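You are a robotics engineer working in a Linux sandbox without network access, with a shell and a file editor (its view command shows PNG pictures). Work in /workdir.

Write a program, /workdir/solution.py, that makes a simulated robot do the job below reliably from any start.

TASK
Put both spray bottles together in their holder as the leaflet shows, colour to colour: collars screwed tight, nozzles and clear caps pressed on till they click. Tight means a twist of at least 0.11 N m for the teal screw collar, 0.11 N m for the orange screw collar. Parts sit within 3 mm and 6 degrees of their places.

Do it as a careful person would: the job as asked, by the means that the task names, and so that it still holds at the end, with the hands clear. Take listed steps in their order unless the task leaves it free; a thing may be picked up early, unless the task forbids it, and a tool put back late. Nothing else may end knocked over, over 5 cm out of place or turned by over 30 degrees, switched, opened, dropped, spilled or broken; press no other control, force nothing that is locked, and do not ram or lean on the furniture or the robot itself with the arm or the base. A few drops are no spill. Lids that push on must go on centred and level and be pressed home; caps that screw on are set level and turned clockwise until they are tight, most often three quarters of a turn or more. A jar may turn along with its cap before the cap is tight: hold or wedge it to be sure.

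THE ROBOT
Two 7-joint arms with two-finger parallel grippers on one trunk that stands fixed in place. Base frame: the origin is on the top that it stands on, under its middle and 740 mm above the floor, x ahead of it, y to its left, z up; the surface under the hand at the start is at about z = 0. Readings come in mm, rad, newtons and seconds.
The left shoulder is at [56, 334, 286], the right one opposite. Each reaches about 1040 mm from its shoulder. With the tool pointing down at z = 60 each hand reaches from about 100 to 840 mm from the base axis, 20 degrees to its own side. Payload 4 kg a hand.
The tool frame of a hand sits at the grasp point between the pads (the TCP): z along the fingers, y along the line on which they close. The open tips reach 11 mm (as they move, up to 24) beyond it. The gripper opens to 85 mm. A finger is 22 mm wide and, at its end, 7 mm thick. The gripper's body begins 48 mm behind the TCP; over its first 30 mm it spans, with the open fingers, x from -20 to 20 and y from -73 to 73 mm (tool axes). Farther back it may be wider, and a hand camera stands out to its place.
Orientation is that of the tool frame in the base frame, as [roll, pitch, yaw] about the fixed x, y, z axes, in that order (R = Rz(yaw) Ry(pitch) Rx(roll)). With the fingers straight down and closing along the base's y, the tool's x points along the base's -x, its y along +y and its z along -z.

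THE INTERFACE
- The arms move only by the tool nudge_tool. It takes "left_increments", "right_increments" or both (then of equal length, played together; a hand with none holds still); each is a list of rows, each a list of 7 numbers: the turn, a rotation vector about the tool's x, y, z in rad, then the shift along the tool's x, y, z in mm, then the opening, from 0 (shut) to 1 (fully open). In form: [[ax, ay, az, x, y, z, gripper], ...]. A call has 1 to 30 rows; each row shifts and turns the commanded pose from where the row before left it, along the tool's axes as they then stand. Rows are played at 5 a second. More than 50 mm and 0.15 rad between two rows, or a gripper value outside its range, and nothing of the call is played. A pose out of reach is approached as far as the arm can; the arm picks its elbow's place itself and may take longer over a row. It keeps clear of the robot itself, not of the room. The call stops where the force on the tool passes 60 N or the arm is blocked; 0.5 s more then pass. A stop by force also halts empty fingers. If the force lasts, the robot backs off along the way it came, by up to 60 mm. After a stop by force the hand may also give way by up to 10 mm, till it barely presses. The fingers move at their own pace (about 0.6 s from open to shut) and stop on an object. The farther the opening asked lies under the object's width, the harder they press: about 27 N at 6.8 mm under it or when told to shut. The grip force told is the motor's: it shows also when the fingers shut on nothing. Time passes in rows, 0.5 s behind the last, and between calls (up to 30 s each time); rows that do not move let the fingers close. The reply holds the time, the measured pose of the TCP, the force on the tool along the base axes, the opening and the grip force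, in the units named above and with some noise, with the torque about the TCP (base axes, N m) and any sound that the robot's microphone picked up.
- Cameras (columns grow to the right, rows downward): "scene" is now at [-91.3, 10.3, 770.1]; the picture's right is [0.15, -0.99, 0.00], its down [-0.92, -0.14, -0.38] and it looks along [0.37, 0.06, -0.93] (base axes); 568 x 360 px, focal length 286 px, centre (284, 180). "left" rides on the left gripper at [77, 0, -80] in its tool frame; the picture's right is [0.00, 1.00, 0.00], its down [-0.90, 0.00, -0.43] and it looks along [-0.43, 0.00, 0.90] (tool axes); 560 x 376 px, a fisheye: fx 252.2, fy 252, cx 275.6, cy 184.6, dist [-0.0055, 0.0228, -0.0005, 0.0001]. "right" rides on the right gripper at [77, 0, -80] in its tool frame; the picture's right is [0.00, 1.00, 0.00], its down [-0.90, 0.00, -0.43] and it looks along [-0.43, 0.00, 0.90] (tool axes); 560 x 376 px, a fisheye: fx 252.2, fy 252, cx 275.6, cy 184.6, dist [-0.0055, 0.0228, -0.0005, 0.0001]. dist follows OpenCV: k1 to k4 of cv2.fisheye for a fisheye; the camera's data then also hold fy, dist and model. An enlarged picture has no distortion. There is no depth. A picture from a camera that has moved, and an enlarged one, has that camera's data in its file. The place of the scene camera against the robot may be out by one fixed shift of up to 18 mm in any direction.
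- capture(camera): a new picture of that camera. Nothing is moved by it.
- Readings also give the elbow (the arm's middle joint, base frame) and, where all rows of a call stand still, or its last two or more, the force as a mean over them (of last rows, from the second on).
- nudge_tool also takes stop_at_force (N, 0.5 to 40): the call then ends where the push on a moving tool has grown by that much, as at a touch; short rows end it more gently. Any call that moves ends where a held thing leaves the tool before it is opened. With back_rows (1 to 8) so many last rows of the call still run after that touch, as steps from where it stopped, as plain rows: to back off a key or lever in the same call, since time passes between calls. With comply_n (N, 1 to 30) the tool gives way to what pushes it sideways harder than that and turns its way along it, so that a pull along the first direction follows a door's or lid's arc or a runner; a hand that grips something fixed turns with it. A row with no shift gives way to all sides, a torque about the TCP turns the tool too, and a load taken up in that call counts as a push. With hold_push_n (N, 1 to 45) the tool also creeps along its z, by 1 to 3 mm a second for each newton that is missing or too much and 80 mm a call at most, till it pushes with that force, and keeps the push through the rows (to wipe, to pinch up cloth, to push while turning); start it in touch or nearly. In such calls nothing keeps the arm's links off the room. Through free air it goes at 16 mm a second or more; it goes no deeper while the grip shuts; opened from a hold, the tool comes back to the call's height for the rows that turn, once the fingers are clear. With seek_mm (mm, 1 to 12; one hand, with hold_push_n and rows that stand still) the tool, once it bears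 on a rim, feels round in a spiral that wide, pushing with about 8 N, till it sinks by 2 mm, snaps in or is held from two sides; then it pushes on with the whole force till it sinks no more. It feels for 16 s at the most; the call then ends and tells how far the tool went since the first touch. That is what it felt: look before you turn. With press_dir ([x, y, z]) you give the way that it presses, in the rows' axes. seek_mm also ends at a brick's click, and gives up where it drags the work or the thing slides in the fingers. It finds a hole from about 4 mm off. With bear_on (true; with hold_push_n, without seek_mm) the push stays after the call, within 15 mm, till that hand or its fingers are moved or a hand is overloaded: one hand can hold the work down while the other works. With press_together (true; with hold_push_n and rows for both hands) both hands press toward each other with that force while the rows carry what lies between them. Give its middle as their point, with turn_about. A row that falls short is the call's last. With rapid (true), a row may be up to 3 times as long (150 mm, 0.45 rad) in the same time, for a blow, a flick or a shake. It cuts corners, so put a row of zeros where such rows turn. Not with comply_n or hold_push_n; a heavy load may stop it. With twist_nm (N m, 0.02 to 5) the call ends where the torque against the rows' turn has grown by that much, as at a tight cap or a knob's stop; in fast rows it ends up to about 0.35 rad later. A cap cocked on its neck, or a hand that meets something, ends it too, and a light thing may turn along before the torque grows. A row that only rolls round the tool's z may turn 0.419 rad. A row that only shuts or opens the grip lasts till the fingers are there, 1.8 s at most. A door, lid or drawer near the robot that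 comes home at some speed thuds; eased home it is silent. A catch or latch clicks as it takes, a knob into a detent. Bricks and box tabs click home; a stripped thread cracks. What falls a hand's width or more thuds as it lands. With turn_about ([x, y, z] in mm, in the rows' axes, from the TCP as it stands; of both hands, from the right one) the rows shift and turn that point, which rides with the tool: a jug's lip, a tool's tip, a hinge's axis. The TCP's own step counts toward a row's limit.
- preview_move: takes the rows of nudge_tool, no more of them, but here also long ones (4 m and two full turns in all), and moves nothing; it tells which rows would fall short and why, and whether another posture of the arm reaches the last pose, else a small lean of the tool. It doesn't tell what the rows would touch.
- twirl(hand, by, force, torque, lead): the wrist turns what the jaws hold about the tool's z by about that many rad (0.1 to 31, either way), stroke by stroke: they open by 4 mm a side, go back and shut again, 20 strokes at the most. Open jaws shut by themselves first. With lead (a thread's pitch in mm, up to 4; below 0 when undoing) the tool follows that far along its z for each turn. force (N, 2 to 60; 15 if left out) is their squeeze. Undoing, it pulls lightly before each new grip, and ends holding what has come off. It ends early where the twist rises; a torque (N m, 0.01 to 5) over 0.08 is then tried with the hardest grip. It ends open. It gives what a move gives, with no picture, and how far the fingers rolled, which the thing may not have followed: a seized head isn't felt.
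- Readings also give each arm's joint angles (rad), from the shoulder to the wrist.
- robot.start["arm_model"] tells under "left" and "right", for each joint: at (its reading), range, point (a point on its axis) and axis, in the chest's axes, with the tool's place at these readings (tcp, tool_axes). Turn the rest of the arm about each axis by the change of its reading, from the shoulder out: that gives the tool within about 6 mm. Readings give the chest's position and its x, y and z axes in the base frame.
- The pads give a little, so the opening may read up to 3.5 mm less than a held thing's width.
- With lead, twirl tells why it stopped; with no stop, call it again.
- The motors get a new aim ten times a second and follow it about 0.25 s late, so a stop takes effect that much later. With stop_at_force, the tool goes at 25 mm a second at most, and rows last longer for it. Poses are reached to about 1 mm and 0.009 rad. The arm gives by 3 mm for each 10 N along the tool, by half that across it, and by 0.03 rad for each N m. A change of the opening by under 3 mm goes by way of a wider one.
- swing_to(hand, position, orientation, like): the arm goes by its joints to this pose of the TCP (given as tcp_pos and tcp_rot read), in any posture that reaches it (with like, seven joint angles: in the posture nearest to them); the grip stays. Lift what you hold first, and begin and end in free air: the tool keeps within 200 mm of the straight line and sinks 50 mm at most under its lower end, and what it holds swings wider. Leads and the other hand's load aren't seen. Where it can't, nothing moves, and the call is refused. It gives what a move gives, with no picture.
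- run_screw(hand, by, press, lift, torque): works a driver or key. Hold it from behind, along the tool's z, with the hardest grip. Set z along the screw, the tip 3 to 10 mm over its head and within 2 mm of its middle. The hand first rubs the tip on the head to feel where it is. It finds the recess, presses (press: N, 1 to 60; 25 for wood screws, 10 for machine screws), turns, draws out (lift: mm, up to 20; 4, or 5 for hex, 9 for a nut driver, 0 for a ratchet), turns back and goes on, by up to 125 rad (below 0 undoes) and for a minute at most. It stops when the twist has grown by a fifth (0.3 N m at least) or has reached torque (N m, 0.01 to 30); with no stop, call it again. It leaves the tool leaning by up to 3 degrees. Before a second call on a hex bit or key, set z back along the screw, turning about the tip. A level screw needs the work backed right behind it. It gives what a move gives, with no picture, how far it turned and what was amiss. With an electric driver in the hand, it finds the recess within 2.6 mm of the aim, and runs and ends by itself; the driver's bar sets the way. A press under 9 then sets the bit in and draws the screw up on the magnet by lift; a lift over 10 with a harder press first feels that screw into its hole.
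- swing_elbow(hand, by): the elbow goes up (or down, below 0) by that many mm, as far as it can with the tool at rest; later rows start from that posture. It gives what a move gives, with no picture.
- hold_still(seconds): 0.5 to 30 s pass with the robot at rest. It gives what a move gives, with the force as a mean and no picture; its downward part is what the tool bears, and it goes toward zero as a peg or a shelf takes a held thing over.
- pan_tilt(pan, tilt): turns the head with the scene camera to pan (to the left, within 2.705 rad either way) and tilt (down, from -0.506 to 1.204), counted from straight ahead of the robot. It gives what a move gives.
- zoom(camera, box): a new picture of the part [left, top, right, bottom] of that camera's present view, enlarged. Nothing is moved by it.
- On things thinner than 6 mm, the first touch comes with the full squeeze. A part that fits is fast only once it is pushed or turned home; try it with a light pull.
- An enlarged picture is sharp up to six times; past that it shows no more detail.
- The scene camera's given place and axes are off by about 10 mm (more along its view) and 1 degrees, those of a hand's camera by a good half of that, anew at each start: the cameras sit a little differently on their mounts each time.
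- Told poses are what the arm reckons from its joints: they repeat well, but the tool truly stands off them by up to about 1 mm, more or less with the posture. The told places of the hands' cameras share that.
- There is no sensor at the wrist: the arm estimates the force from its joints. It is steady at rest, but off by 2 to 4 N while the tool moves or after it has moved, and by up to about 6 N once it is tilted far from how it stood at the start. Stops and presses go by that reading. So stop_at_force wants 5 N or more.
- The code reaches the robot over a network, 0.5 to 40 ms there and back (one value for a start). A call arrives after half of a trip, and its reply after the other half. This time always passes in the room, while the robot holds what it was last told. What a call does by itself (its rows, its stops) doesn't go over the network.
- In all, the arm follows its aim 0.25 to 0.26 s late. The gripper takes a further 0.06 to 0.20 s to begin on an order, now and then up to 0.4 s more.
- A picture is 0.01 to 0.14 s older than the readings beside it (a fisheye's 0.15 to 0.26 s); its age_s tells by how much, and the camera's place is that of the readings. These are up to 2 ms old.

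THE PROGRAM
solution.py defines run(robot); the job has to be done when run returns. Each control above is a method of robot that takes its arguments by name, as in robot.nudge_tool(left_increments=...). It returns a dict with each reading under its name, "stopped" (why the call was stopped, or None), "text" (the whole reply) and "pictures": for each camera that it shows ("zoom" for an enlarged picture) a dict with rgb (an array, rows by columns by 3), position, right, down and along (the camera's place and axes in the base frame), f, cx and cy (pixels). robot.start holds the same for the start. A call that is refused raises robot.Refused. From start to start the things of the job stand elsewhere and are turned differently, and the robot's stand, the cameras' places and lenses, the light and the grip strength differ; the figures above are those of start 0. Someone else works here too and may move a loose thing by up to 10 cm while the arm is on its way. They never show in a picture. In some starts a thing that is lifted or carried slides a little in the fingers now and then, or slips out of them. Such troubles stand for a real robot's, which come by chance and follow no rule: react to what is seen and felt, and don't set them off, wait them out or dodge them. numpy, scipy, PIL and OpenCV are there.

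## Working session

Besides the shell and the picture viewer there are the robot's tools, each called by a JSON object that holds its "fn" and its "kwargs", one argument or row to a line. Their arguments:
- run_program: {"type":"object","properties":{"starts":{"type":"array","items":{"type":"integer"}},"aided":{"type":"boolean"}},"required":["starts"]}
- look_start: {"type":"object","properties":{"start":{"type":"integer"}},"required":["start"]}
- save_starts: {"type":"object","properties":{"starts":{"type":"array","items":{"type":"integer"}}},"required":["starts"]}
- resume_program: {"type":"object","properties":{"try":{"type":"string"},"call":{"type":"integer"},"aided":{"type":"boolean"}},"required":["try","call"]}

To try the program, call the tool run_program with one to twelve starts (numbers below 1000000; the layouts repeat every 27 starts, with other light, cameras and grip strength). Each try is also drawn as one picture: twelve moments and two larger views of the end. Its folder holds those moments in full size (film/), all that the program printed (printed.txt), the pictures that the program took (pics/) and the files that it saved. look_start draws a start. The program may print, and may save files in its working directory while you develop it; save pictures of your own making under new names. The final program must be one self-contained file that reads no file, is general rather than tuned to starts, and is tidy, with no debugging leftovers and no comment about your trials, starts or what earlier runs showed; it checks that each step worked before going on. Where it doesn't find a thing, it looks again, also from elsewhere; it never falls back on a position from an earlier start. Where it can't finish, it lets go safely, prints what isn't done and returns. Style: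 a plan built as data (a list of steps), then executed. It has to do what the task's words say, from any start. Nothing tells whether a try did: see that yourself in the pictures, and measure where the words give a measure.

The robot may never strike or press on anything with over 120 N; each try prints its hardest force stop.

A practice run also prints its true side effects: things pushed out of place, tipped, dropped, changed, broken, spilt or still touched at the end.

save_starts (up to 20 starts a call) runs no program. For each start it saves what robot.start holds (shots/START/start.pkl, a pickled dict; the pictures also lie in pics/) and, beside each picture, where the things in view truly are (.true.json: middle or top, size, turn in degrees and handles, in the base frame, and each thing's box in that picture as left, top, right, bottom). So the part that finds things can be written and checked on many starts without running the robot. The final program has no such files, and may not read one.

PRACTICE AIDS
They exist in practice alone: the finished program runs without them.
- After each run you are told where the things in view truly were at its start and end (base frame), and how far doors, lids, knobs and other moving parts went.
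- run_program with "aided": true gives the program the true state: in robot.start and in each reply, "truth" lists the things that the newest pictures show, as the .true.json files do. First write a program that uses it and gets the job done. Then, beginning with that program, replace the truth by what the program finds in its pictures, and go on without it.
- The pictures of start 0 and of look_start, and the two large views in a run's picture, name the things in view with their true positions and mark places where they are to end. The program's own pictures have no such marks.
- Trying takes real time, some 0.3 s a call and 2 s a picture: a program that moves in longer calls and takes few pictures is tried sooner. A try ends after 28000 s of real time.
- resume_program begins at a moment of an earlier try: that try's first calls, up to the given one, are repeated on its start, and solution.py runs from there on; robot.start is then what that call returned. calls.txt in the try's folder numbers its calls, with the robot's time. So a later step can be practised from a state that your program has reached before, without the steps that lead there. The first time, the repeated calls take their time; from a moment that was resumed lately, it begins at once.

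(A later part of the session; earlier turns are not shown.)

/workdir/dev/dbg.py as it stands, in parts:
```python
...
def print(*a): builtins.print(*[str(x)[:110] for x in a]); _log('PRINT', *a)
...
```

{"fn": "run_program", "kwargs": {
  "starts": [186,187,188,162,173,175,169,172,179,176,182,185]
}}

```text
start 186: the program ran to its end; ended at 1032 s after 665 calls; force stops 0; side effects: none; picture: runs/050_start186/film.png
truly, at the start (base frame, mm): teal spray bottle middle [400.0, 150.0, 58.0], turned -124.0 degrees; pump with dip tube middle [315.0, -255.0, 68.0], turned -90.0 degrees; orange spray bottle middle [370.0, -132.0, 58.0], turned -30.0 degrees; pump with dip tube middle [315.0, 245.0, 68.0], turned -90.0 degrees; teal screw collar middle [311.0, 73.0, 20.0], turned 87.0 degrees; black spray nozzle middle [231.0, -340.0, 16.0], turned -38.0 degrees; clear dust cap middle [363.0, -270.0, 24.0], turned -25.0 degrees; orange screw collar middle [300.0, -168.0, 20.0], turned -19.0 degrees; black spray nozzle middle [145.0, 112.0, 7.0], turned -57.0 degrees; clear dust cap middle [355.0, 273.0, 24.0], turned -103.0 degrees; spray bottle leaflet middle [600.0, -64.0, 133.0], turned -88.0 degrees; spray project board middle [315.0, -5.0, 51.0], turned -90.0 degrees; bottle holder middle [240.0, -5.0, 23.0], turned -90.0 degrees; orange sock middle [529.0, 462.0, 4.0], its own corners (two of the hem, then the upper outer ends) [[388.0, 499.0, 5.0], [521.0, 396.0, 5.0], [681.0, 469.0, 6.0], [654.0, 519.0, 7.0]], the middle of its top edge [501.0, 467.0, 1.0], 100% lying open
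truly, at the end (base frame, mm): teal spray bottle middle [241.0, 39.0, 64.0], turned -103.0 degrees; pump with dip tube middle [241.0, -51.0, 80.0], turned 2.0 degrees; orange spray bottle middle [240.0, -51.0, 64.0], turned 47.0 degrees; pump with dip tube middle [241.0, 39.0, 80.0], turned -85.0 degrees; teal screw collar middle [241.0, 39.0, 112.0], turned -42.0 degrees; black spray nozzle middle [241.0, 39.0, 135.0], turned 106.0 degrees; clear dust cap middle [241.0, 39.0, 133.0], turned 73.0 degrees; orange screw collar middle [240.0, -51.0, 112.0], turned 175.0 degrees; black spray nozzle middle [241.0, -51.0, 135.0], turned -72.0 degrees; clear dust cap middle [240.0, -51.0, 133.0], turned -118.0 degrees; teal tea towel middle [257.0, 507.0, 9.0], its own corners [[155.0, 629.0, 1.0], [166.0, 385.0, 1.0], [346.0, 382.0, 2.0], [357.0, 627.0, 1.0]], 53% lying open
press a nozzle onto the teal bottle: the nozzle is no longer where it was
Both spray bottles are put together.

start 187: the program ran to its end; ended at 1070 s after 695 calls; force stops 0; side effects: none; picture: runs/050_start187/film.png
truly, at the start (base frame, mm): teal spray bottle middle [283.0, -164.0, 58.0], turned -4.0 degrees; pump with dip tube middle [315.0, -205.0, 68.0], turned -90.0 degrees; orange spray bottle middle [162.0, 198.0, 58.0], turned -68.0 degrees; pump with dip tube middle [315.0, 295.0, 68.0], turned -90.0 degrees; teal screw collar middle [341.0, -87.0, 20.0], turned -127.0 degrees; black spray nozzle middle [282.0, -330.0, 7.0], turned 158.0 degrees; clear dust cap middle [360.0, -279.0, 24.0], turned -166.0 degrees; orange screw collar middle [183.0, -264.0, 20.0], turned 46.0 degrees; black spray nozzle middle [270.0, 186.0, 16.0], turned 90.0 degrees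; clear dust cap middle [83.0, 213.0, 15.0], turned 53.0 degrees; spray bottle leaflet middle [606.0, 33.0, 133.0], turned -91.0 degrees; spray project board middle [315.0, 45.0, 51.0], turned -90.0 degrees; bottle holder middle [240.0, 45.0, 23.0], turned -90.0 degrees; orange sock middle [529.0, 512.0, 4.0], its own corners (two of the hem, then the upper outer ends) [[388.0, 549.0, 5.0], [521.0, 447.0, 5.0], [681.0, 519.0, 6.0], [654.0, 570.0, 7.0]], the middle of its top edge [500.0, 517.0, 1.0], 100% lying open
truly, at the end (base frame, mm): teal spray bottle middle [241.0, 90.0, 64.0], turned 112.0 degrees; pump with dip tube middle [241.0, 1.0, 80.0], turned -10.0 degrees; orange spray bottle middle [241.0, 1.0, 64.0], turned -32.0 degrees; pump with dip tube middle [241.0, 90.0, 80.0], turned -78.0 degrees; teal screw collar middle [241.0, 90.0, 112.0], turned 76.0 degrees; black spray nozzle middle [241.0, 1.0, 135.0], turned -11.0 degrees; clear dust cap middle [241.0, 90.0, 133.0], turned -49.0 degrees; orange screw collar middle [241.0, 1.0, 112.0], turned -111.0 degrees; black spray nozzle middle [241.0, 90.0, 135.0], turned 131.0 degrees; clear dust cap middle [241.0, 1.0, 133.0], turned 121.0 degrees; teal tea towel middle [256.0, 557.0, 9.0], its own corners [[154.0, 679.0, 1.0], [166.0, 435.0, 1.0], [346.0, 432.0, 2.0], [356.0, 677.0, 1.0]], 53% lying open
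Both spray bottles are put together.

start 188: the program ran to its end; ended at 1124 s after 738 calls; force stops 0; side effects: none; picture: runs/050_start188/film.png
truly, at the start (base frame, mm): teal spray bottle middle [175.0, -360.0, 49.0], turned 30.0 degrees; pump with dip tube middle [365.0, -205.0, 68.0], turned -90.0 degrees; orange spray bottle middle [361.0, 348.0, 58.0], turned 52.0 degrees; pump with dip tube middle [365.0, 295.0, 68.0], turned -90.0 degrees; teal screw collar middle [414.0, -33.0, 20.0], turned -89.0 degrees; black spray nozzle middle [220.0, -196.0, 16.0], turned -134.0 degrees; clear dust cap middle [297.0, -79.0, 24.0], turned 66.0 degrees; orange screw collar middle [362.0, 99.0, 20.0], turned -46.0 degrees; black spray nozzle middle [321.0, 400.0, 16.0], turned -23.0 degrees; clear dust cap middle [446.0, 271.0, 24.0], turned -28.0 degrees; spray bottle leaflet middle [652.0, -23.0, 133.0], turned -94.0 degrees; spray project board middle [365.0, 45.0, 51.0], turned -90.0 degrees; bottle holder middle [290.0, 45.0, 23.0], turned -90.0 degrees; orange sock middle [579.0, 512.0, 4.0], its own corners (two of the hem, then the upper outer ends) [[438.0, 549.0, 5.0], [571.0, 447.0, 5.0], [731.0, 519.0, 6.0], [704.0, 570.0, 7.0]], the middle of its top edge [550.0, 517.0, 1.0], 100% lying open; teal tea towel middle [306.0, 557.0, 9.0], its own corners [[204.0, 679.0, 1.0], [216.0, 435.0, 1.0], [396.0, 432.0, 2.0], [406.0, 677.0, 1.0]], 53% lying open; orange sock middle [579.0, 600.0, 4.0], its own corners (two of the hem, then the upper outer ends) [[437.0, 637.0, 5.0], [571.0, 535.0, 5.0], [731.0, 607.0, 6.0], [704.0, 658.0, 7.0]], the middle of its top edge [550.0, 605.0, 1.0], 100% lying open
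truly, at the end (base frame, mm): teal spray bottle middle [291.0, 90.0, 64.0], turned -158.0 degrees; pump with dip tube middle [292.0, 1.0, 80.0], turned -2.0 degrees; orange spray bottle middle [291.0, 0.0, 64.0], turned 75.0 degrees; pump with dip tube middle [292.0, 90.0, 80.0], turned -86.0 degrees; teal screw collar middle [291.0, 90.0, 112.0], turned 107.0 degrees; black spray nozzle middle [292.0, 1.0, 136.0], turned -71.0 degrees; clear dust cap middle [291.0, 0.0, 133.0], turned 111.0 degrees; orange screw collar middle [291.0, 0.0, 112.0], turned 110.0 degrees; black spray nozzle middle [292.0, 90.0, 135.0], turned -78.0 degrees; clear dust cap middle [291.0, 90.0, 133.0], turned -10.0 degrees; teal tea towel middle [306.0, 557.0, 9.0], its own corners [[204.0, 679.0, 1.0], [216.0, 435.0, 1.0], [396.0, 432.0, 2.0], [406.0, 677.0, 1.0]], 53% lying open
Both spray bottles are put together.

start 162: the program ran to its end; ended at 1012 s after 657 calls; force stops 0; side effects: none; picture: runs/050_start162/film.png
truly, at the start (base frame, mm): teal spray bottle middle [151.0, -36.0, 17.0], turned 97.0 degrees; pump with dip tube middle [365.0, -155.0, 68.0], turned -90.0 degrees; orange spray bottle middle [347.0, 405.0, 58.0], turned 104.0 degrees; pump with dip tube middle [365.0, 345.0, 68.0], turned -90.0 degrees; teal screw collar middle [376.0, -13.0, 20.0], turned 79.0 degrees; black spray nozzle middle [282.0, -327.0, 7.0], turned 129.0 degrees; clear dust cap middle [276.0, -195.0, 24.0], turned -80.0 degrees; orange screw collar middle [463.0, -16.0, 20.0], turned 148.0 degrees; black spray nozzle middle [418.0, 129.0, 16.0], turned -48.0 degrees; clear dust cap middle [211.0, 96.0, 24.0], turned 6.0 degrees; orange sock middle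 [579.0, 562.0, 4.0], its own corners (two of the hem, then the upper outer ends) [[437.0, 599.0, 5.0], [571.0, 497.0, 5.0], [731.0, 569.0, 6.0], [704.0, 620.0, 7.0]], the middle of its top edge [550.0, 567.0, 1.0], 100% lying open; spray bottle leaflet middle [651.0, 17.0, 133.0], turned -93.0 degrees; orange sock middle [579.0, 650.0, 4.0], its own corners (two of the hem, then the upper outer ends) [[437.0, 687.0, 5.0], [571.0, 585.0, 5.0], [731.0, 657.0, 6.0], [704.0, 708.0, 7.0]], the middle of its top edge [550.0, 655.0, 1.0], 100% lying open; teal tea towel middle [306.0, 607.0, 9.0], its own corners [[204.0, 729.0, 1.0], [216.0, 485.0, 1.0], [396.0, 482.0, 2.0], [406.0, 727.0, 1.0]], 53% lying open; spray project board middle [365.0, 95.0, 51.0], turned -90.0 degrees; bottle holder middle [290.0, 95.0, 23.0], turned -90.0 degrees
truly, at the end (base frame, mm): teal spray bottle middle [290.0, 140.0, 64.0], turned 22.0 degrees; orange spray bottle middle [289.0, 51.0, 64.0], turned 119.0 degrees; pump with dip tube middle [291.0, 140.0, 80.0], turned -80.0 degrees; teal screw collar middle [290.0, 140.0, 112.0], turned -80.0 degrees; clear dust cap middle [289.0, 51.0, 133.0], turned 0.0 degrees; orange screw collar middle [289.0, 51.0, 112.0], turned -35.0 degrees; black spray nozzle middle [291.0, 140.0, 135.0], turned -6.0 degrees; clear dust cap middle [290.0, 140.0, 133.0], turned 18.0 degrees; teal tea towel middle [306.0, 607.0, 9.0], its own corners [[204.0, 729.0, 1.0], [216.0, 485.0, 1.0], [396.0, 482.0, 2.0], [406.0, 727.0, 1.0]], 53% lying open
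Both spray bottles are put together.

start 173: the program ran to its end; ended at 1042 s after 691 calls; force stops 0; side effects: none; picture: runs/050_start173/film.png
truly, at the start (base frame, mm): teal spray bottle middle [252.0, -282.0, 17.0], turned 2.0 degrees; pump with dip tube middle [365.0, -105.0, 68.0], turned -90.0 degrees; orange spray bottle middle [423.0, 341.0, 58.0], turned 76.0 degrees; pump with dip tube middle [365.0, 395.0, 68.0], turned -90.0 degrees; teal screw collar middle [428.0, 179.0, 20.0], turned -29.0 degrees; black spray nozzle middle [462.0, 87.0, 16.0], turned -10.0 degrees; clear dust cap middle [306.0, -131.0, 24.0], turned 69.0 degrees; orange screw collar middle [441.0, -28.0, 20.0], turned -103.0 degrees; black spray nozzle middle [189.0, 298.0, 7.0], turned 24.0 degrees; clear dust cap middle [197.0, 384.0, 15.0], turned -117.0 degrees; orange sock middle [579.0, 612.0, 4.0], its own corners (two of the hem, then the upper outer ends) [[438.0, 649.0, 5.0], [571.0, 546.0, 5.0], [731.0, 619.0, 6.0], [704.0, 669.0, 7.0]], the middle of its top edge [551.0, 617.0, 1.0], 100% lying open; bottle holder middle [290.0, 145.0, 23.0], turned -90.0 degrees; spray project board middle [365.0, 145.0, 51.0], turned -90.0 degrees; spray bottle leaflet middle [650.0, 100.0, 133.0], turned -94.0 degrees; orange sock middle [579.0, 700.0, 4.0], its own corners (two of the hem, then the upper outer ends) [[438.0, 737.0, 5.0], [571.0, 634.0, 5.0], [731.0, 707.0, 6.0], [704.0, 757.0, 7.0]], the middle of its top edge [551.0, 705.0, 1.0], 100% lying open; teal tea towel middle [307.0, 657.0, 9.0], its own corners [[205.0, 779.0, 1.0], [216.0, 535.0, 1.0], [396.0, 532.0, 2.0], [407.0, 777.0, 1.0]], 53% lying open
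truly, at the end (base frame, mm): teal spray bottle middle [289.0, 191.0, 64.0], turned 85.0 degrees; orange spray bottle middle [290.0, 99.0, 64.0], turned 81.0 degrees; pump with dip tube middle [289.0, 191.0, 80.0], turned -89.0 degrees; teal screw collar middle [289.0, 191.0, 112.0], turned 137.0 degrees; black spray nozzle middle [289.0, 191.0, 135.0], turned 60.0 degrees; clear dust cap middle [289.0, 191.0, 133.0], turned 139.0 degrees; orange screw collar middle [290.0, 99.0, 112.0], turned 78.0 degrees; black spray nozzle middle [290.0, 99.0, 135.0], turned -12.0 degrees; clear dust cap middle [290.0, 99.0, 133.0], turned -126.0 degrees; teal tea towel middle [307.0, 657.0, 9.0], its own corners [[205.0, 779.0, 1.0], [216.0, 535.0, 1.0], [396.0, 532.0, 2.0], [407.0, 777.0, 1.0]], 53% lying open
Both spray bottles are put together.

start 175: the program ran to its end; ended at 1057 s after 683 calls; force stops 0; side effects: none; picture: runs/050_start175/film.png
truly, at the start (base frame, mm): teal spray bottle middle [161.0, -321.0, 17.0], turned -90.0 degrees; pump with dip tube middle [365.0, -305.0, 68.0], turned -90.0 degrees; orange spray bottle middle [460.0, 123.0, 58.0], turned 2.0 degrees; pump with dip tube middle [365.0, 195.0, 68.0], turned -90.0 degrees; teal screw collar middle [221.0, 99.0, 20.0], turned -71.0 degrees; black spray nozzle middle [311.0, -398.0, 16.0], turned -11.0 degrees; clear dust cap middle [350.0, -372.0, 24.0], turned 99.0 degrees; orange screw collar middle [360.0, -144.0, 20.0], turned 125.0 degrees; black spray nozzle middle [428.0, -81.0, 16.0], turned -67.0 degrees; clear dust cap middle [366.0, 235.0, 24.0], turned -19.0 degrees; spray bottle leaflet middle [653.0, -34.0, 133.0], turned -94.0 degrees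; spray project board middle [365.0, -55.0, 51.0], turned -90.0 degrees; bottle holder middle [290.0, -55.0, 23.0], turned -90.0 degrees
truly, at the end (base frame, mm): teal spray bottle middle [290.0, -10.0, 64.0], turned 166.0 degrees; pump with dip tube middle [291.0, -99.0, 80.0], turned 5.0 degrees; orange spray bottle middle [291.0, -100.0, 64.0], turned 20.0 degrees; pump with dip tube middle [290.0, -10.0, 80.0], turned -67.0 degrees; teal screw collar middle [290.0, -10.0, 112.0], turned 112.0 degrees; black spray nozzle middle [290.0, -10.0, 135.0], turned 93.0 degrees; clear dust cap middle [290.0, -10.0, 133.0], turned 175.0 degrees; orange screw collar middle [291.0, -100.0, 112.0], turned -43.0 degrees; black spray nozzle middle [291.0, -99.0, 135.0], turned -6.0 degrees; clear dust cap middle [292.0, -100.0, 133.0], turned -106.0 degrees; teal tea towel middle [307.0, 457.0, 9.0], its own corners [[204.0, 579.0, 1.0], [216.0, 335.0, 1.0], [396.0, 332.0, 2.0], [406.0, 577.0, 1.0]], 53% lying open
set the orange collar on the orange bottle: the orange collar is no longer where it was
Both spray bottles are put together.

start 169: the program ran to its end; ended at 1046 s after 661 calls; force stops 0; side effects: none; picture: runs/050_start169/film.png
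truly, at the start (base frame, mm): teal spray bottle middle [447.0, -10.0, 58.0], turned 166.0 degrees; pump with dip tube middle [365.0, -255.0, 68.0], turned -90.0 degrees; orange spray bottle middle [408.0, 71.0, 58.0], turned 173.0 degrees; pump with dip tube middle [365.0, 245.0, 68.0], turned -90.0 degrees; teal screw collar middle [444.0, -119.0, 20.0], turned -135.0 degrees; black spray nozzle middle [286.0, -376.0, 7.0], turned -4.0 degrees; clear dust cap middle [316.0, -132.0, 24.0], turned 44.0 degrees; orange screw collar middle [424.0, -446.0, 11.0], turned 135.0 degrees; black spray nozzle middle [415.0, 273.0, 16.0], turned -99.0 degrees; clear dust cap middle [400.0, 339.0, 24.0], turned 134.0 degrees; orange sock middle [579.0, 462.0, 4.0], its own corners (two of the hem, then the upper outer ends) [[438.0, 499.0, 5.0], [571.0, 396.0, 5.0], [731.0, 469.0, 6.0], [704.0, 519.0, 7.0]], the middle of its top edge [551.0, 467.0, 1.0], 100% lying open; spray bottle leaflet middle [667.0, 33.0, 133.0], turned -91.0 degrees; spray project board middle [365.0, -5.0, 51.0], turned -90.0 degrees; bottle holder middle [290.0, -5.0, 23.0], turned -90.0 degrees; teal tea towel middle [307.0, 507.0, 9.0], its own corners [[205.0, 629.0, 1.0], [216.0, 385.0, 1.0], [396.0, 382.0, 2.0], [407.0, 627.0, 1.0]], 53% lying open; orange sock middle [579.0, 550.0, 4.0], its own corners (two of the hem, then the upper outer ends) [[438.0, 587.0, 5.0], [571.0, 484.0, 5.0], [731.0, 557.0, 6.0], [704.0, 607.0, 7.0]], the middle of its top edge [551.0, 555.0, 1.0], 100% lying open
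truly, at the end (base frame, mm): teal spray bottle middle [291.0, 40.0, 64.0], turned -132.0 degrees; orange spray bottle middle [290.0, -49.0, 64.0], turned -131.0 degrees; pump with dip tube middle [290.0, 40.0, 80.0], turned -80.0 degrees; teal screw collar middle [291.0, 40.0, 112.0], turned 74.0 degrees; clear dust cap middle [290.0, -49.0, 133.0], turned 69.0 degrees; orange screw collar middle [290.0, -49.0, 112.0], turned 58.0 degrees; black spray nozzle middle [290.0, 40.0, 135.0], turned -79.0 degrees; clear dust cap middle [291.0, 40.0, 133.0], turned 135.0 degrees; teal tea towel middle [307.0, 507.0, 9.0], its own corners [[205.0, 629.0, 1.0], [216.0, 385.0, 1.0], [396.0, 382.0, 2.0], [407.0, 627.0, 1.0]], 53% lying open
set the orange collar on the orange bottle: the orange collar is no longer where it was
Both spray bottles are put together.

start 172: the program ran to its end; ended at 1265 s after 758 calls; force stops 0; side effects: none; picture: runs/050_start172/film.png
truly, at the start (base frame, mm): teal spray bottle middle [349.0, -7.0, 58.0], turned 122.0 degrees; pump with dip tube middle [315.0, -155.0, 68.0], turned -90.0 degrees; orange spray bottle middle [302.0, 399.0, 58.0], turned 31.0 degrees; pump with dip tube middle [315.0, 345.0, 68.0], turned -90.0 degrees; teal screw collar middle [126.0, -19.0, 11.0], turned -70.0 degrees; black spray nozzle middle [337.0, 172.0, 16.0], turned -68.0 degrees; clear dust cap middle [379.0, -109.0, 24.0], turned 14.0 degrees; orange screw collar middle [406.0, 34.0, 20.0], turned 149.0 degrees; black spray nozzle middle [268.0, 478.0, 7.0], turned 153.0 degrees; clear dust cap middle [133.0, 281.0, 13.0], turned -91.0 degrees; spray project board middle [315.0, 95.0, 51.0], turned -90.0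 degrees; orange sock middle [529.0, 562.0, 4.0], its own corners (two of the hem, then the upper outer ends) [[387.0, 599.0, 5.0], [521.0, 497.0, 5.0], [681.0, 569.0, 6.0], [654.0, 620.0, 7.0]], the middle of its top edge [500.0, 567.0, 1.0], 100% lying open; bottle holder middle [240.0, 95.0, 23.0], turned -90.0 degrees; spray bottle leaflet middle [599.0, 110.0, 133.0], turned -90.0 degrees; teal tea towel middle [256.0, 607.0, 9.0], its own corners [[154.0, 729.0, 1.0], [166.0, 485.0, 1.0], [346.0, 482.0, 2.0], [356.0, 727.0, 1.0]], 53% lying open; orange sock middle [529.0, 650.0, 4.0], its own corners (two of the hem, then the upper outer ends) [[387.0, 687.0, 5.0], [521.0, 585.0, 5.0], [681.0, 657.0, 6.0], [654.0, 708.0, 7.0]], the middle of its top edge [500.0, 655.0, 1.0], 100% lying open
truly, at the end (base frame, mm): teal spray bottle middle [241.0, 139.0, 64.0], turned -166.0 degrees; orange spray bottle middle [241.0, 51.0, 64.0], turned -31.0 degrees; pump with dip tube middle [241.0, 140.0, 80.0], turned -88.0 degrees; teal screw collar middle [241.0, 139.0, 112.0], turned 149.0 degrees; black spray nozzle middle [241.0, 140.0, 135.0], turned -36.0 degrees; clear dust cap middle [241.0, 51.0, 133.0], turned 98.0 degrees; orange screw collar middle [241.0, 51.0, 112.0], turned -51.0 degrees; black spray nozzle middle [242.0, 52.0, 135.0], turned 174.0 degrees; clear dust cap middle [241.0, 139.0, 133.0], turned 149.0 degrees; teal tea towel middle [256.0, 607.0, 9.0], its own corners [[154.0, 729.0, 1.0], [166.0, 485.0, 1.0], [346.0, 482.0, 3.0], [356.0, 727.0, 1.0]], 53% lying open
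press a nozzle onto the orange bottle: the nozzle is no longer where it was
Both spray bottles are put together.

start 179: the program ran to its end; ended at 1018 s after 657 calls; force stops 0; side effects: none; picture: runs/050_start179/film.png
truly, at the start (base frame, mm): teal spray bottle middle [285.0, 13.0, 58.0], turned 131.0 degrees; pump with dip tube middle [365.0, -105.0, 68.0], turned -90.0 degrees; orange spray bottle middle [183.0, 207.0, 49.0], turned -141.0 degrees; pump with dip tube middle [365.0, 395.0, 68.0], turned -90.0 degrees; teal screw collar middle [308.0, 268.0, 20.0], turned -130.0 degrees; black spray nozzle middle [197.0, -53.0, 7.0], turned -151.0 degrees; clear dust cap middle [329.0, -240.0, 12.0], turned 171.0 degrees; orange screw collar middle [427.0, 47.0, 20.0], turned 153.0 degrees; black spray nozzle middle [378.0, 248.0, 16.0], turned 95.0 degrees; clear dust cap middle [260.0, 483.0, 24.0], turned -143.0 degrees; bottle holder middle [290.0, 145.0, 23.0], turned -90.0 degrees; spray project board middle [365.0, 145.0, 51.0], turned -90.0 degrees; spray bottle leaflet middle [658.0, 198.0, 133.0], turned -91.0 degrees; orange sock middle [579.0, 612.0, 4.0], its own corners (two of the hem, then the upper outer ends) [[438.0, 649.0, 5.0], [571.0, 546.0, 5.0], [731.0, 619.0, 6.0], [704.0, 669.0, 7.0]], the middle of its top edge [551.0, 617.0, 1.0], 100% lying open
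truly, at the end (base frame, mm): teal spray bottle middle [291.0, 190.0, 64.0], turned 179.0 degrees; pump with dip tube middle [291.0, 100.0, 80.0], turned 17.0 degrees; orange spray bottle middle [291.0, 100.0, 64.0], turned -89.0 degrees; pump with dip tube middle [291.0, 190.0, 80.0], turned -96.0 degrees; teal screw collar middle [291.0, 190.0, 112.0], turned -80.0 degrees; black spray nozzle middle [291.0, 100.0, 135.0], turned -144.0 degrees; clear dust cap middle [291.0, 190.0, 133.0], turned -129.0 degrees; orange screw collar middle [291.0, 100.0, 112.0], turned -30.0 degrees; black spray nozzle middle [291.0, 190.0, 135.0], turned 129.0 degrees; clear dust cap middle [291.0, 100.0, 133.0], turned -167.0 degrees; teal tea towel middle [307.0, 657.0, 9.0], its own corners [[205.0, 779.0, 1.0], [216.0, 535.0, 1.0], [396.0, 532.0, 2.0], [407.0, 777.0, 1.0]], 53% lying open
Both spray bottles are put together.

start 176: the program ran to its end; ended at 1040 s after 685 calls; force stops 0; side effects: none; picture: runs/050_start176/film.png
truly, at the start (base frame, mm): teal spray bottle middle [356.0, -206.0, 58.0], turned 83.0 degrees; pump with dip tube middle [315.0, -155.0, 68.0], turned -90.0 degrees; orange spray bottle middle [207.0, 276.0, 58.0], turned 117.0 degrees; pump with dip tube middle [315.0, 345.0, 68.0], turned -90.0 degrees; teal screw collar middle [147.0, 66.0, 16.0], turned -85.0 degrees; black spray nozzle middle [358.0, -164.0, 16.0], turned 179.0 degrees; clear dust cap middle [333.0, 6.0, 24.0], turned 47.0 degrees; orange screw collar middle [249.0, -255.0, 20.0], turned 65.0 degrees; black spray nozzle middle [175.0, 207.0, 16.0], turned -172.0 degrees; clear dust cap middle [360.0, 444.0, 24.0], turned -12.0 degrees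; spray project board middle [315.0, 95.0, 51.0], turned -90.0 degrees; bottle holder middle [240.0, 95.0, 23.0], turned -90.0 degrees; orange sock middle [529.0, 562.0, 4.0], its own corners (two of the hem, then the upper outer ends) [[388.0, 599.0, 5.0], [521.0, 496.0, 5.0], [681.0, 569.0, 6.0], [654.0, 619.0, 7.0]], the middle of its top edge [501.0, 567.0, 1.0], 100% lying open; spray bottle leaflet middle [604.0, 112.0, 133.0], turned -92.0 degrees; orange sock middle [529.0, 650.0, 4.0], its own corners (two of the hem, then the upper outer ends) [[388.0, 687.0, 5.0], [521.0, 584.0, 5.0], [681.0, 657.0, 6.0], [654.0, 707.0, 7.0]], the middle of its top edge [501.0, 655.0, 1.0], 100% lying open; teal tea towel middle [257.0, 607.0, 9.0], its own corners [[155.0, 729.0, 1.0], [166.0, 485.0, 1.0], [346.0, 482.0, 2.0], [357.0, 727.0, 1.0]], 53% lying open
truly, at the end (base frame, mm): teal spray bottle middle [242.0, 140.0, 64.0], turned -157.0 degrees; pump with dip tube middle [242.0, 50.0, 80.0], turned -7.0 degrees; orange spray bottle middle [242.0, 50.0, 64.0], turned 119.0 degrees; pump with dip tube middle [242.0, 140.0, 80.0], turned -87.0 degrees; teal screw collar middle [242.0, 140.0, 112.0], turned 109.0 degrees; black spray nozzle middle [242.0, 50.0, 135.0], turned -82.0 degrees; clear dust cap middle [242.0, 140.0, 133.0], turned 121.0 degrees; orange screw collar middle [242.0, 50.0, 112.0], turned -102.0 degrees; black spray nozzle middle [242.0, 140.0, 135.0], turned -103.0 degrees; clear dust cap middle [242.0, 50.0, 133.0], turned -34.0 degrees; teal tea towel middle [257.0, 607.0, 9.0], its own corners [[155.0, 729.0, 1.0], [166.0, 485.0, 1.0], [346.0, 482.0, 2.0], [357.0, 727.0, 1.0]], 53% lying open
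Both spray bottles are put together.

start 182: the program ran to its end; ended at 971 s after 648 calls; force stops 0; side effects: none; picture: runs/050_start182/film.png
truly, at the start (base frame, mm): teal spray bottle middle [212.0, 8.0, 58.0], turned -131.0 degrees; pump with dip tube middle [365.0, -305.0, 68.0], turned -90.0 degrees; orange spray bottle middle [414.0, 158.0, 58.0], turned 135.0 degrees; pump with dip tube middle [365.0, 195.0, 68.0], turned -90.0 degrees; teal screw collar middle [412.0, 19.0, 20.0], turned -140.0 degrees; black spray nozzle middle [412.0, -443.0, 7.0], turned 79.0 degrees; clear dust cap middle [277.0, -234.0, 24.0], turned 156.0 degrees; orange screw collar middle [198.0, -209.0, 16.0], turned 157.0 degrees; black spray nozzle middle [365.0, 29.0, 16.0], turned -179.0 degrees; clear dust cap middle [219.0, 200.0, 24.0], turned -165.0 degrees; spray bottle leaflet middle [644.0, -31.0, 133.0], turned -89.0 degrees; spray project board middle [365.0, -55.0, 51.0], turned -90.0 degrees; bottle holder middle [290.0, -55.0, 23.0], turned -90.0 degrees; orange sock middle [579.0, 412.0, 4.0], its own corners (two of the hem, then the upper outer ends) [[438.0, 449.0, 5.0], [571.0, 347.0, 5.0], [731.0, 419.0, 6.0], [704.0, 470.0, 7.0]], the middle of its top edge [550.0, 417.0, 1.0], 100% lying open; teal tea towel middle [307.0, 457.0, 9.0], its own corners [[204.0, 579.0, 1.0], [216.0, 335.0, 1.0], [396.0, 332.0, 2.0], [406.0, 577.0, 1.0]], 53% lying open
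truly, at the end (base frame, mm): teal spray bottle middle [291.0, -9.0, 64.0], turned -89.0 degrees; pump with dip tube middle [291.0, -99.0, 80.0], turned 2.0 degrees; orange spray bottle middle [291.0, -99.0, 64.0], turned 150.0 degrees; pump with dip tube middle [291.0, -9.0, 80.0], turned -69.0 degrees; teal screw collar middle [291.0, -9.0, 112.0], turned 48.0 degrees; black spray nozzle middle [291.0, -99.0, 135.0], turned -111.0 degrees; clear dust cap middle [291.0, -9.0, 133.0], turned -137.0 degrees; orange screw collar middle [291.0, -99.0, 112.0], turned 19.0 degrees; black spray nozzle middle [291.0, -9.0, 135.0], turned -104.0 degrees; clear dust cap middle [291.0, -99.0, 133.0], turned -148.0 degrees; teal tea towel middle [307.0, 457.0, 9.0], its own corners [[204.0, 579.0, 1.0], [216.0, 335.0, 1.0], [396.0, 332.0, 2.0], [406.0, 577.0, 1.0]], 53% lying open
Both spray bottles are put together.

start 185: the program ran to its end; ended at 1011 s after 660 calls; force stops 0; side effects: none; picture: runs/050_start185/film.png
truly, at the start (base frame, mm): teal spray bottle middle [438.0, -75.0, 58.0], turned -40.0 degrees; pump with dip tube middle [365.0, -205.0, 68.0], turned -90.0 degrees; orange spray bottle middle [396.0, 255.0, 58.0], turned 174.0 degrees; pump with dip tube middle [365.0, 295.0, 68.0], turned -90.0 degrees; teal screw collar middle [201.0, 141.0, 17.0], turned -140.0 degrees; black spray nozzle middle [347.0, -19.0, 16.0], turned -80.0 degrees; clear dust cap middle [382.0, -246.0, 24.0], turned -11.0 degrees; orange screw collar middle [195.0, 59.0, 15.0], turned -177.0 degrees; black spray nozzle middle [257.0, 300.0, 16.0], turned 103.0 degrees; clear dust cap middle [306.0, 252.0, 24.0], turned -114.0 degrees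; spray bottle leaflet middle [653.0, 0.0, 133.0], turned -94.0 degrees; spray project board middle [365.0, 45.0, 51.0], turned -90.0 degrees; bottle holder middle [290.0, 45.0, 23.0], turned -90.0 degrees; orange sock middle [579.0, 512.0, 4.0], its own corners (two of the hem, then the upper outer ends) [[438.0, 549.0, 5.0], [571.0, 447.0, 5.0], [731.0, 519.0, 6.0], [704.0, 570.0, 7.0]], the middle of its top edge [550.0, 517.0, 1.0], 100% lying open
truly, at the end (base frame, mm): teal spray bottle middle [291.0, 92.0, 64.0], turned 40.0 degrees; pump with dip tube middle [291.0, 0.0, 80.0], turned -5.0 degrees; orange spray bottle middle [291.0, 0.0, 64.0], turned -180.0 degrees; pump with dip tube middle [290.0, 92.0, 80.0], turned -87.0 degrees; teal screw collar middle [291.0, 92.0, 112.0], turned 22.0 degrees; black spray nozzle middle [290.0, 92.0, 135.0], turned -165.0 degrees; clear dust cap middle [291.0, 92.0, 133.0], turned 146.0 degrees; orange screw collar middle [291.0, 0.0, 112.0], turned -20.0 degrees; black spray nozzle middle [291.0, 0.0, 135.0], turned 126.0 degrees; clear dust cap middle [291.0, 0.0, 133.0], turned -107.0 degrees; teal tea towel middle [306.0, 557.0, 9.0], its own corners [[204.0, 679.0, 1.0], [216.0, 435.0, 1.0], [396.0, 432.0, 2.0], [406.0, 677.0, 1.0]], 53% lying open
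set the orange collar on the orange bottle: the orange collar is no longer where it was
Both spray bottles are put together.
```

```bash
cd /workdir; python3 - <<'E'
import glob,cv2,numpy as np
rows=[]
for s in (162,169,188):
    F=sorted(glob.glob(f'runs/050_start{s}/pics/*_zoom.png'),key=lambda f:int(f.split('/')[-1].split('_')[0]))
    ims=[]
    for f in (F[-5],F[-4],F[-2],F[-1]):
        im=cv2.resize(cv2.imread(f),(320,320),interpolation=cv2.INTER_AREA); im=(255*(im/255.)**0.75).astype(np.uint8)
        cv2.putText(im,f'{s} '+f.split('/')[-1],(3,14),0,0.5,(0,255,255),1,cv2.LINE_AA); ims.append(im)
    rows.append(np.hstack(ims))
cv2.imwrite('tmp/m.png',np.vstack(rows))
E
md5sum solution.py runs/050_start188/solution.py; grep -c . runs/050_start188/calls.txt; cat runs/050*/printed.txt | sort | uniq -c
```

```text
d3c098bbf3776a425876e941978bba92  solution.py
d3c098bbf3776a425876e941978bba92  runs/050_start188/solution.py
738
     12 Both spray bottles are put together.
      1 press a nozzle onto the orange bottle: the nozzle is no longer where it was
      1 press a nozzle onto the teal bottle: the nozzle is no longer where it was
      3 set the orange collar on the orange bottle: the orange collar is no longer where it was
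```

View /workdir/tmp/m.png

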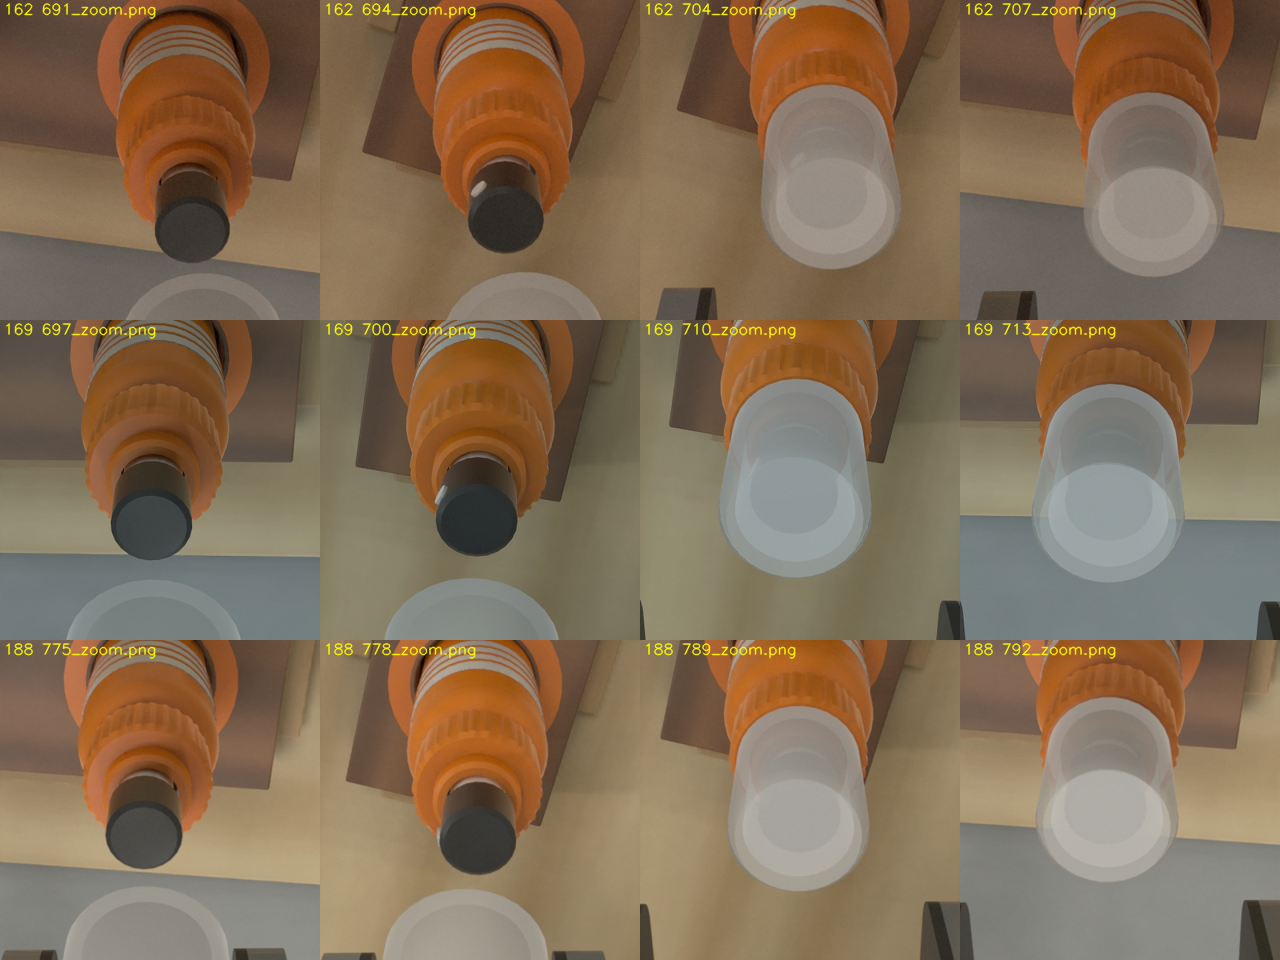

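```bash
cd /workdir; head -3 runs/050_start188/calls.txt; python3 - <<'E'
import glob,re
for s in (188,186,187,162,173,175,169,172,179,176,182,185):
    L=[l.split() for l in open(f'runs/050_start{s}/calls.txt') if l[0].isdigit()]
    c={'nudge_tool':'.','zoom':'Z','swing_to':'s','capture':'C','pan_tilt':'P'}
    t=''.join(c.get(l[3],'?') for l in L)
    if s==188: print(t)
    print(s,[(m.start()+1,len(m.group())) for m in re.finditer(r'\.{11,}',t)])
E
```

```text
1 8.1 s swing_to
2 15.5 s swing_to
3 16.6 s pan_tilt
ssPCZZZZZZs..Z..Z..Z..Z..Z..Z.ss..Z..Z..Z..Z..Z..Z.s.ZZs.Zs..Z......Zs......s.ZZs.Zs..Z.....s.Z..ZZ......s.Z..Zss.ZZs.Zs..Z.....s.Z..ZZ......s.Z..Zs.ZZs.Zs..Z......s.Z..ZZZ......s.Z..Zs.Z..Z.........ss.ZZs.Zs..Z......s.Z..ZZ......s.Z..Zs.Z..Z.........s.ZZs.Zs..Z.....s.Z..ZZ............................................................................................................s.Z..Zss..Z..s.Z..Z............................................s.s..Z..Zs.ZZs.Zs..Z.....s.Z..ZZ..........s.Z..Zss..Z..s.Z..Z............................................s..s..Z..Zss.ZZs.Zs..Z.....s.Z..ZZ......s.Z..Zss.ZZs.Zs..Z......Zs......s.ZZs.Zs..Z.....s.Z..ZZ......s.Z..Zss.ZZs.Zs..Z.....s.Z..ZZ......s.Z..ZsPCZZZZZZs.ZZs.Zs..Z.....s.Z..ZZ......s.Z..Zs
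188 [(275, 108), (402, 44), (507, 44)]
186 [(279, 44), (382, 44)]
187 [(312, 44), (440, 44)]
162 [(330, 44), (431, 46)]
173 [(332, 46), (435, 44)]
175 [(342, 44), (477, 44)]
169 [(276, 44), (407, 44)]
172 [(274, 44), (375, 44)]
179 [(300, 44), (401, 44)]
176 [(327, 44), (455, 44)]
182 [(275, 44), (404, 44)]
185 [(304, 44), (436, 46)]
```

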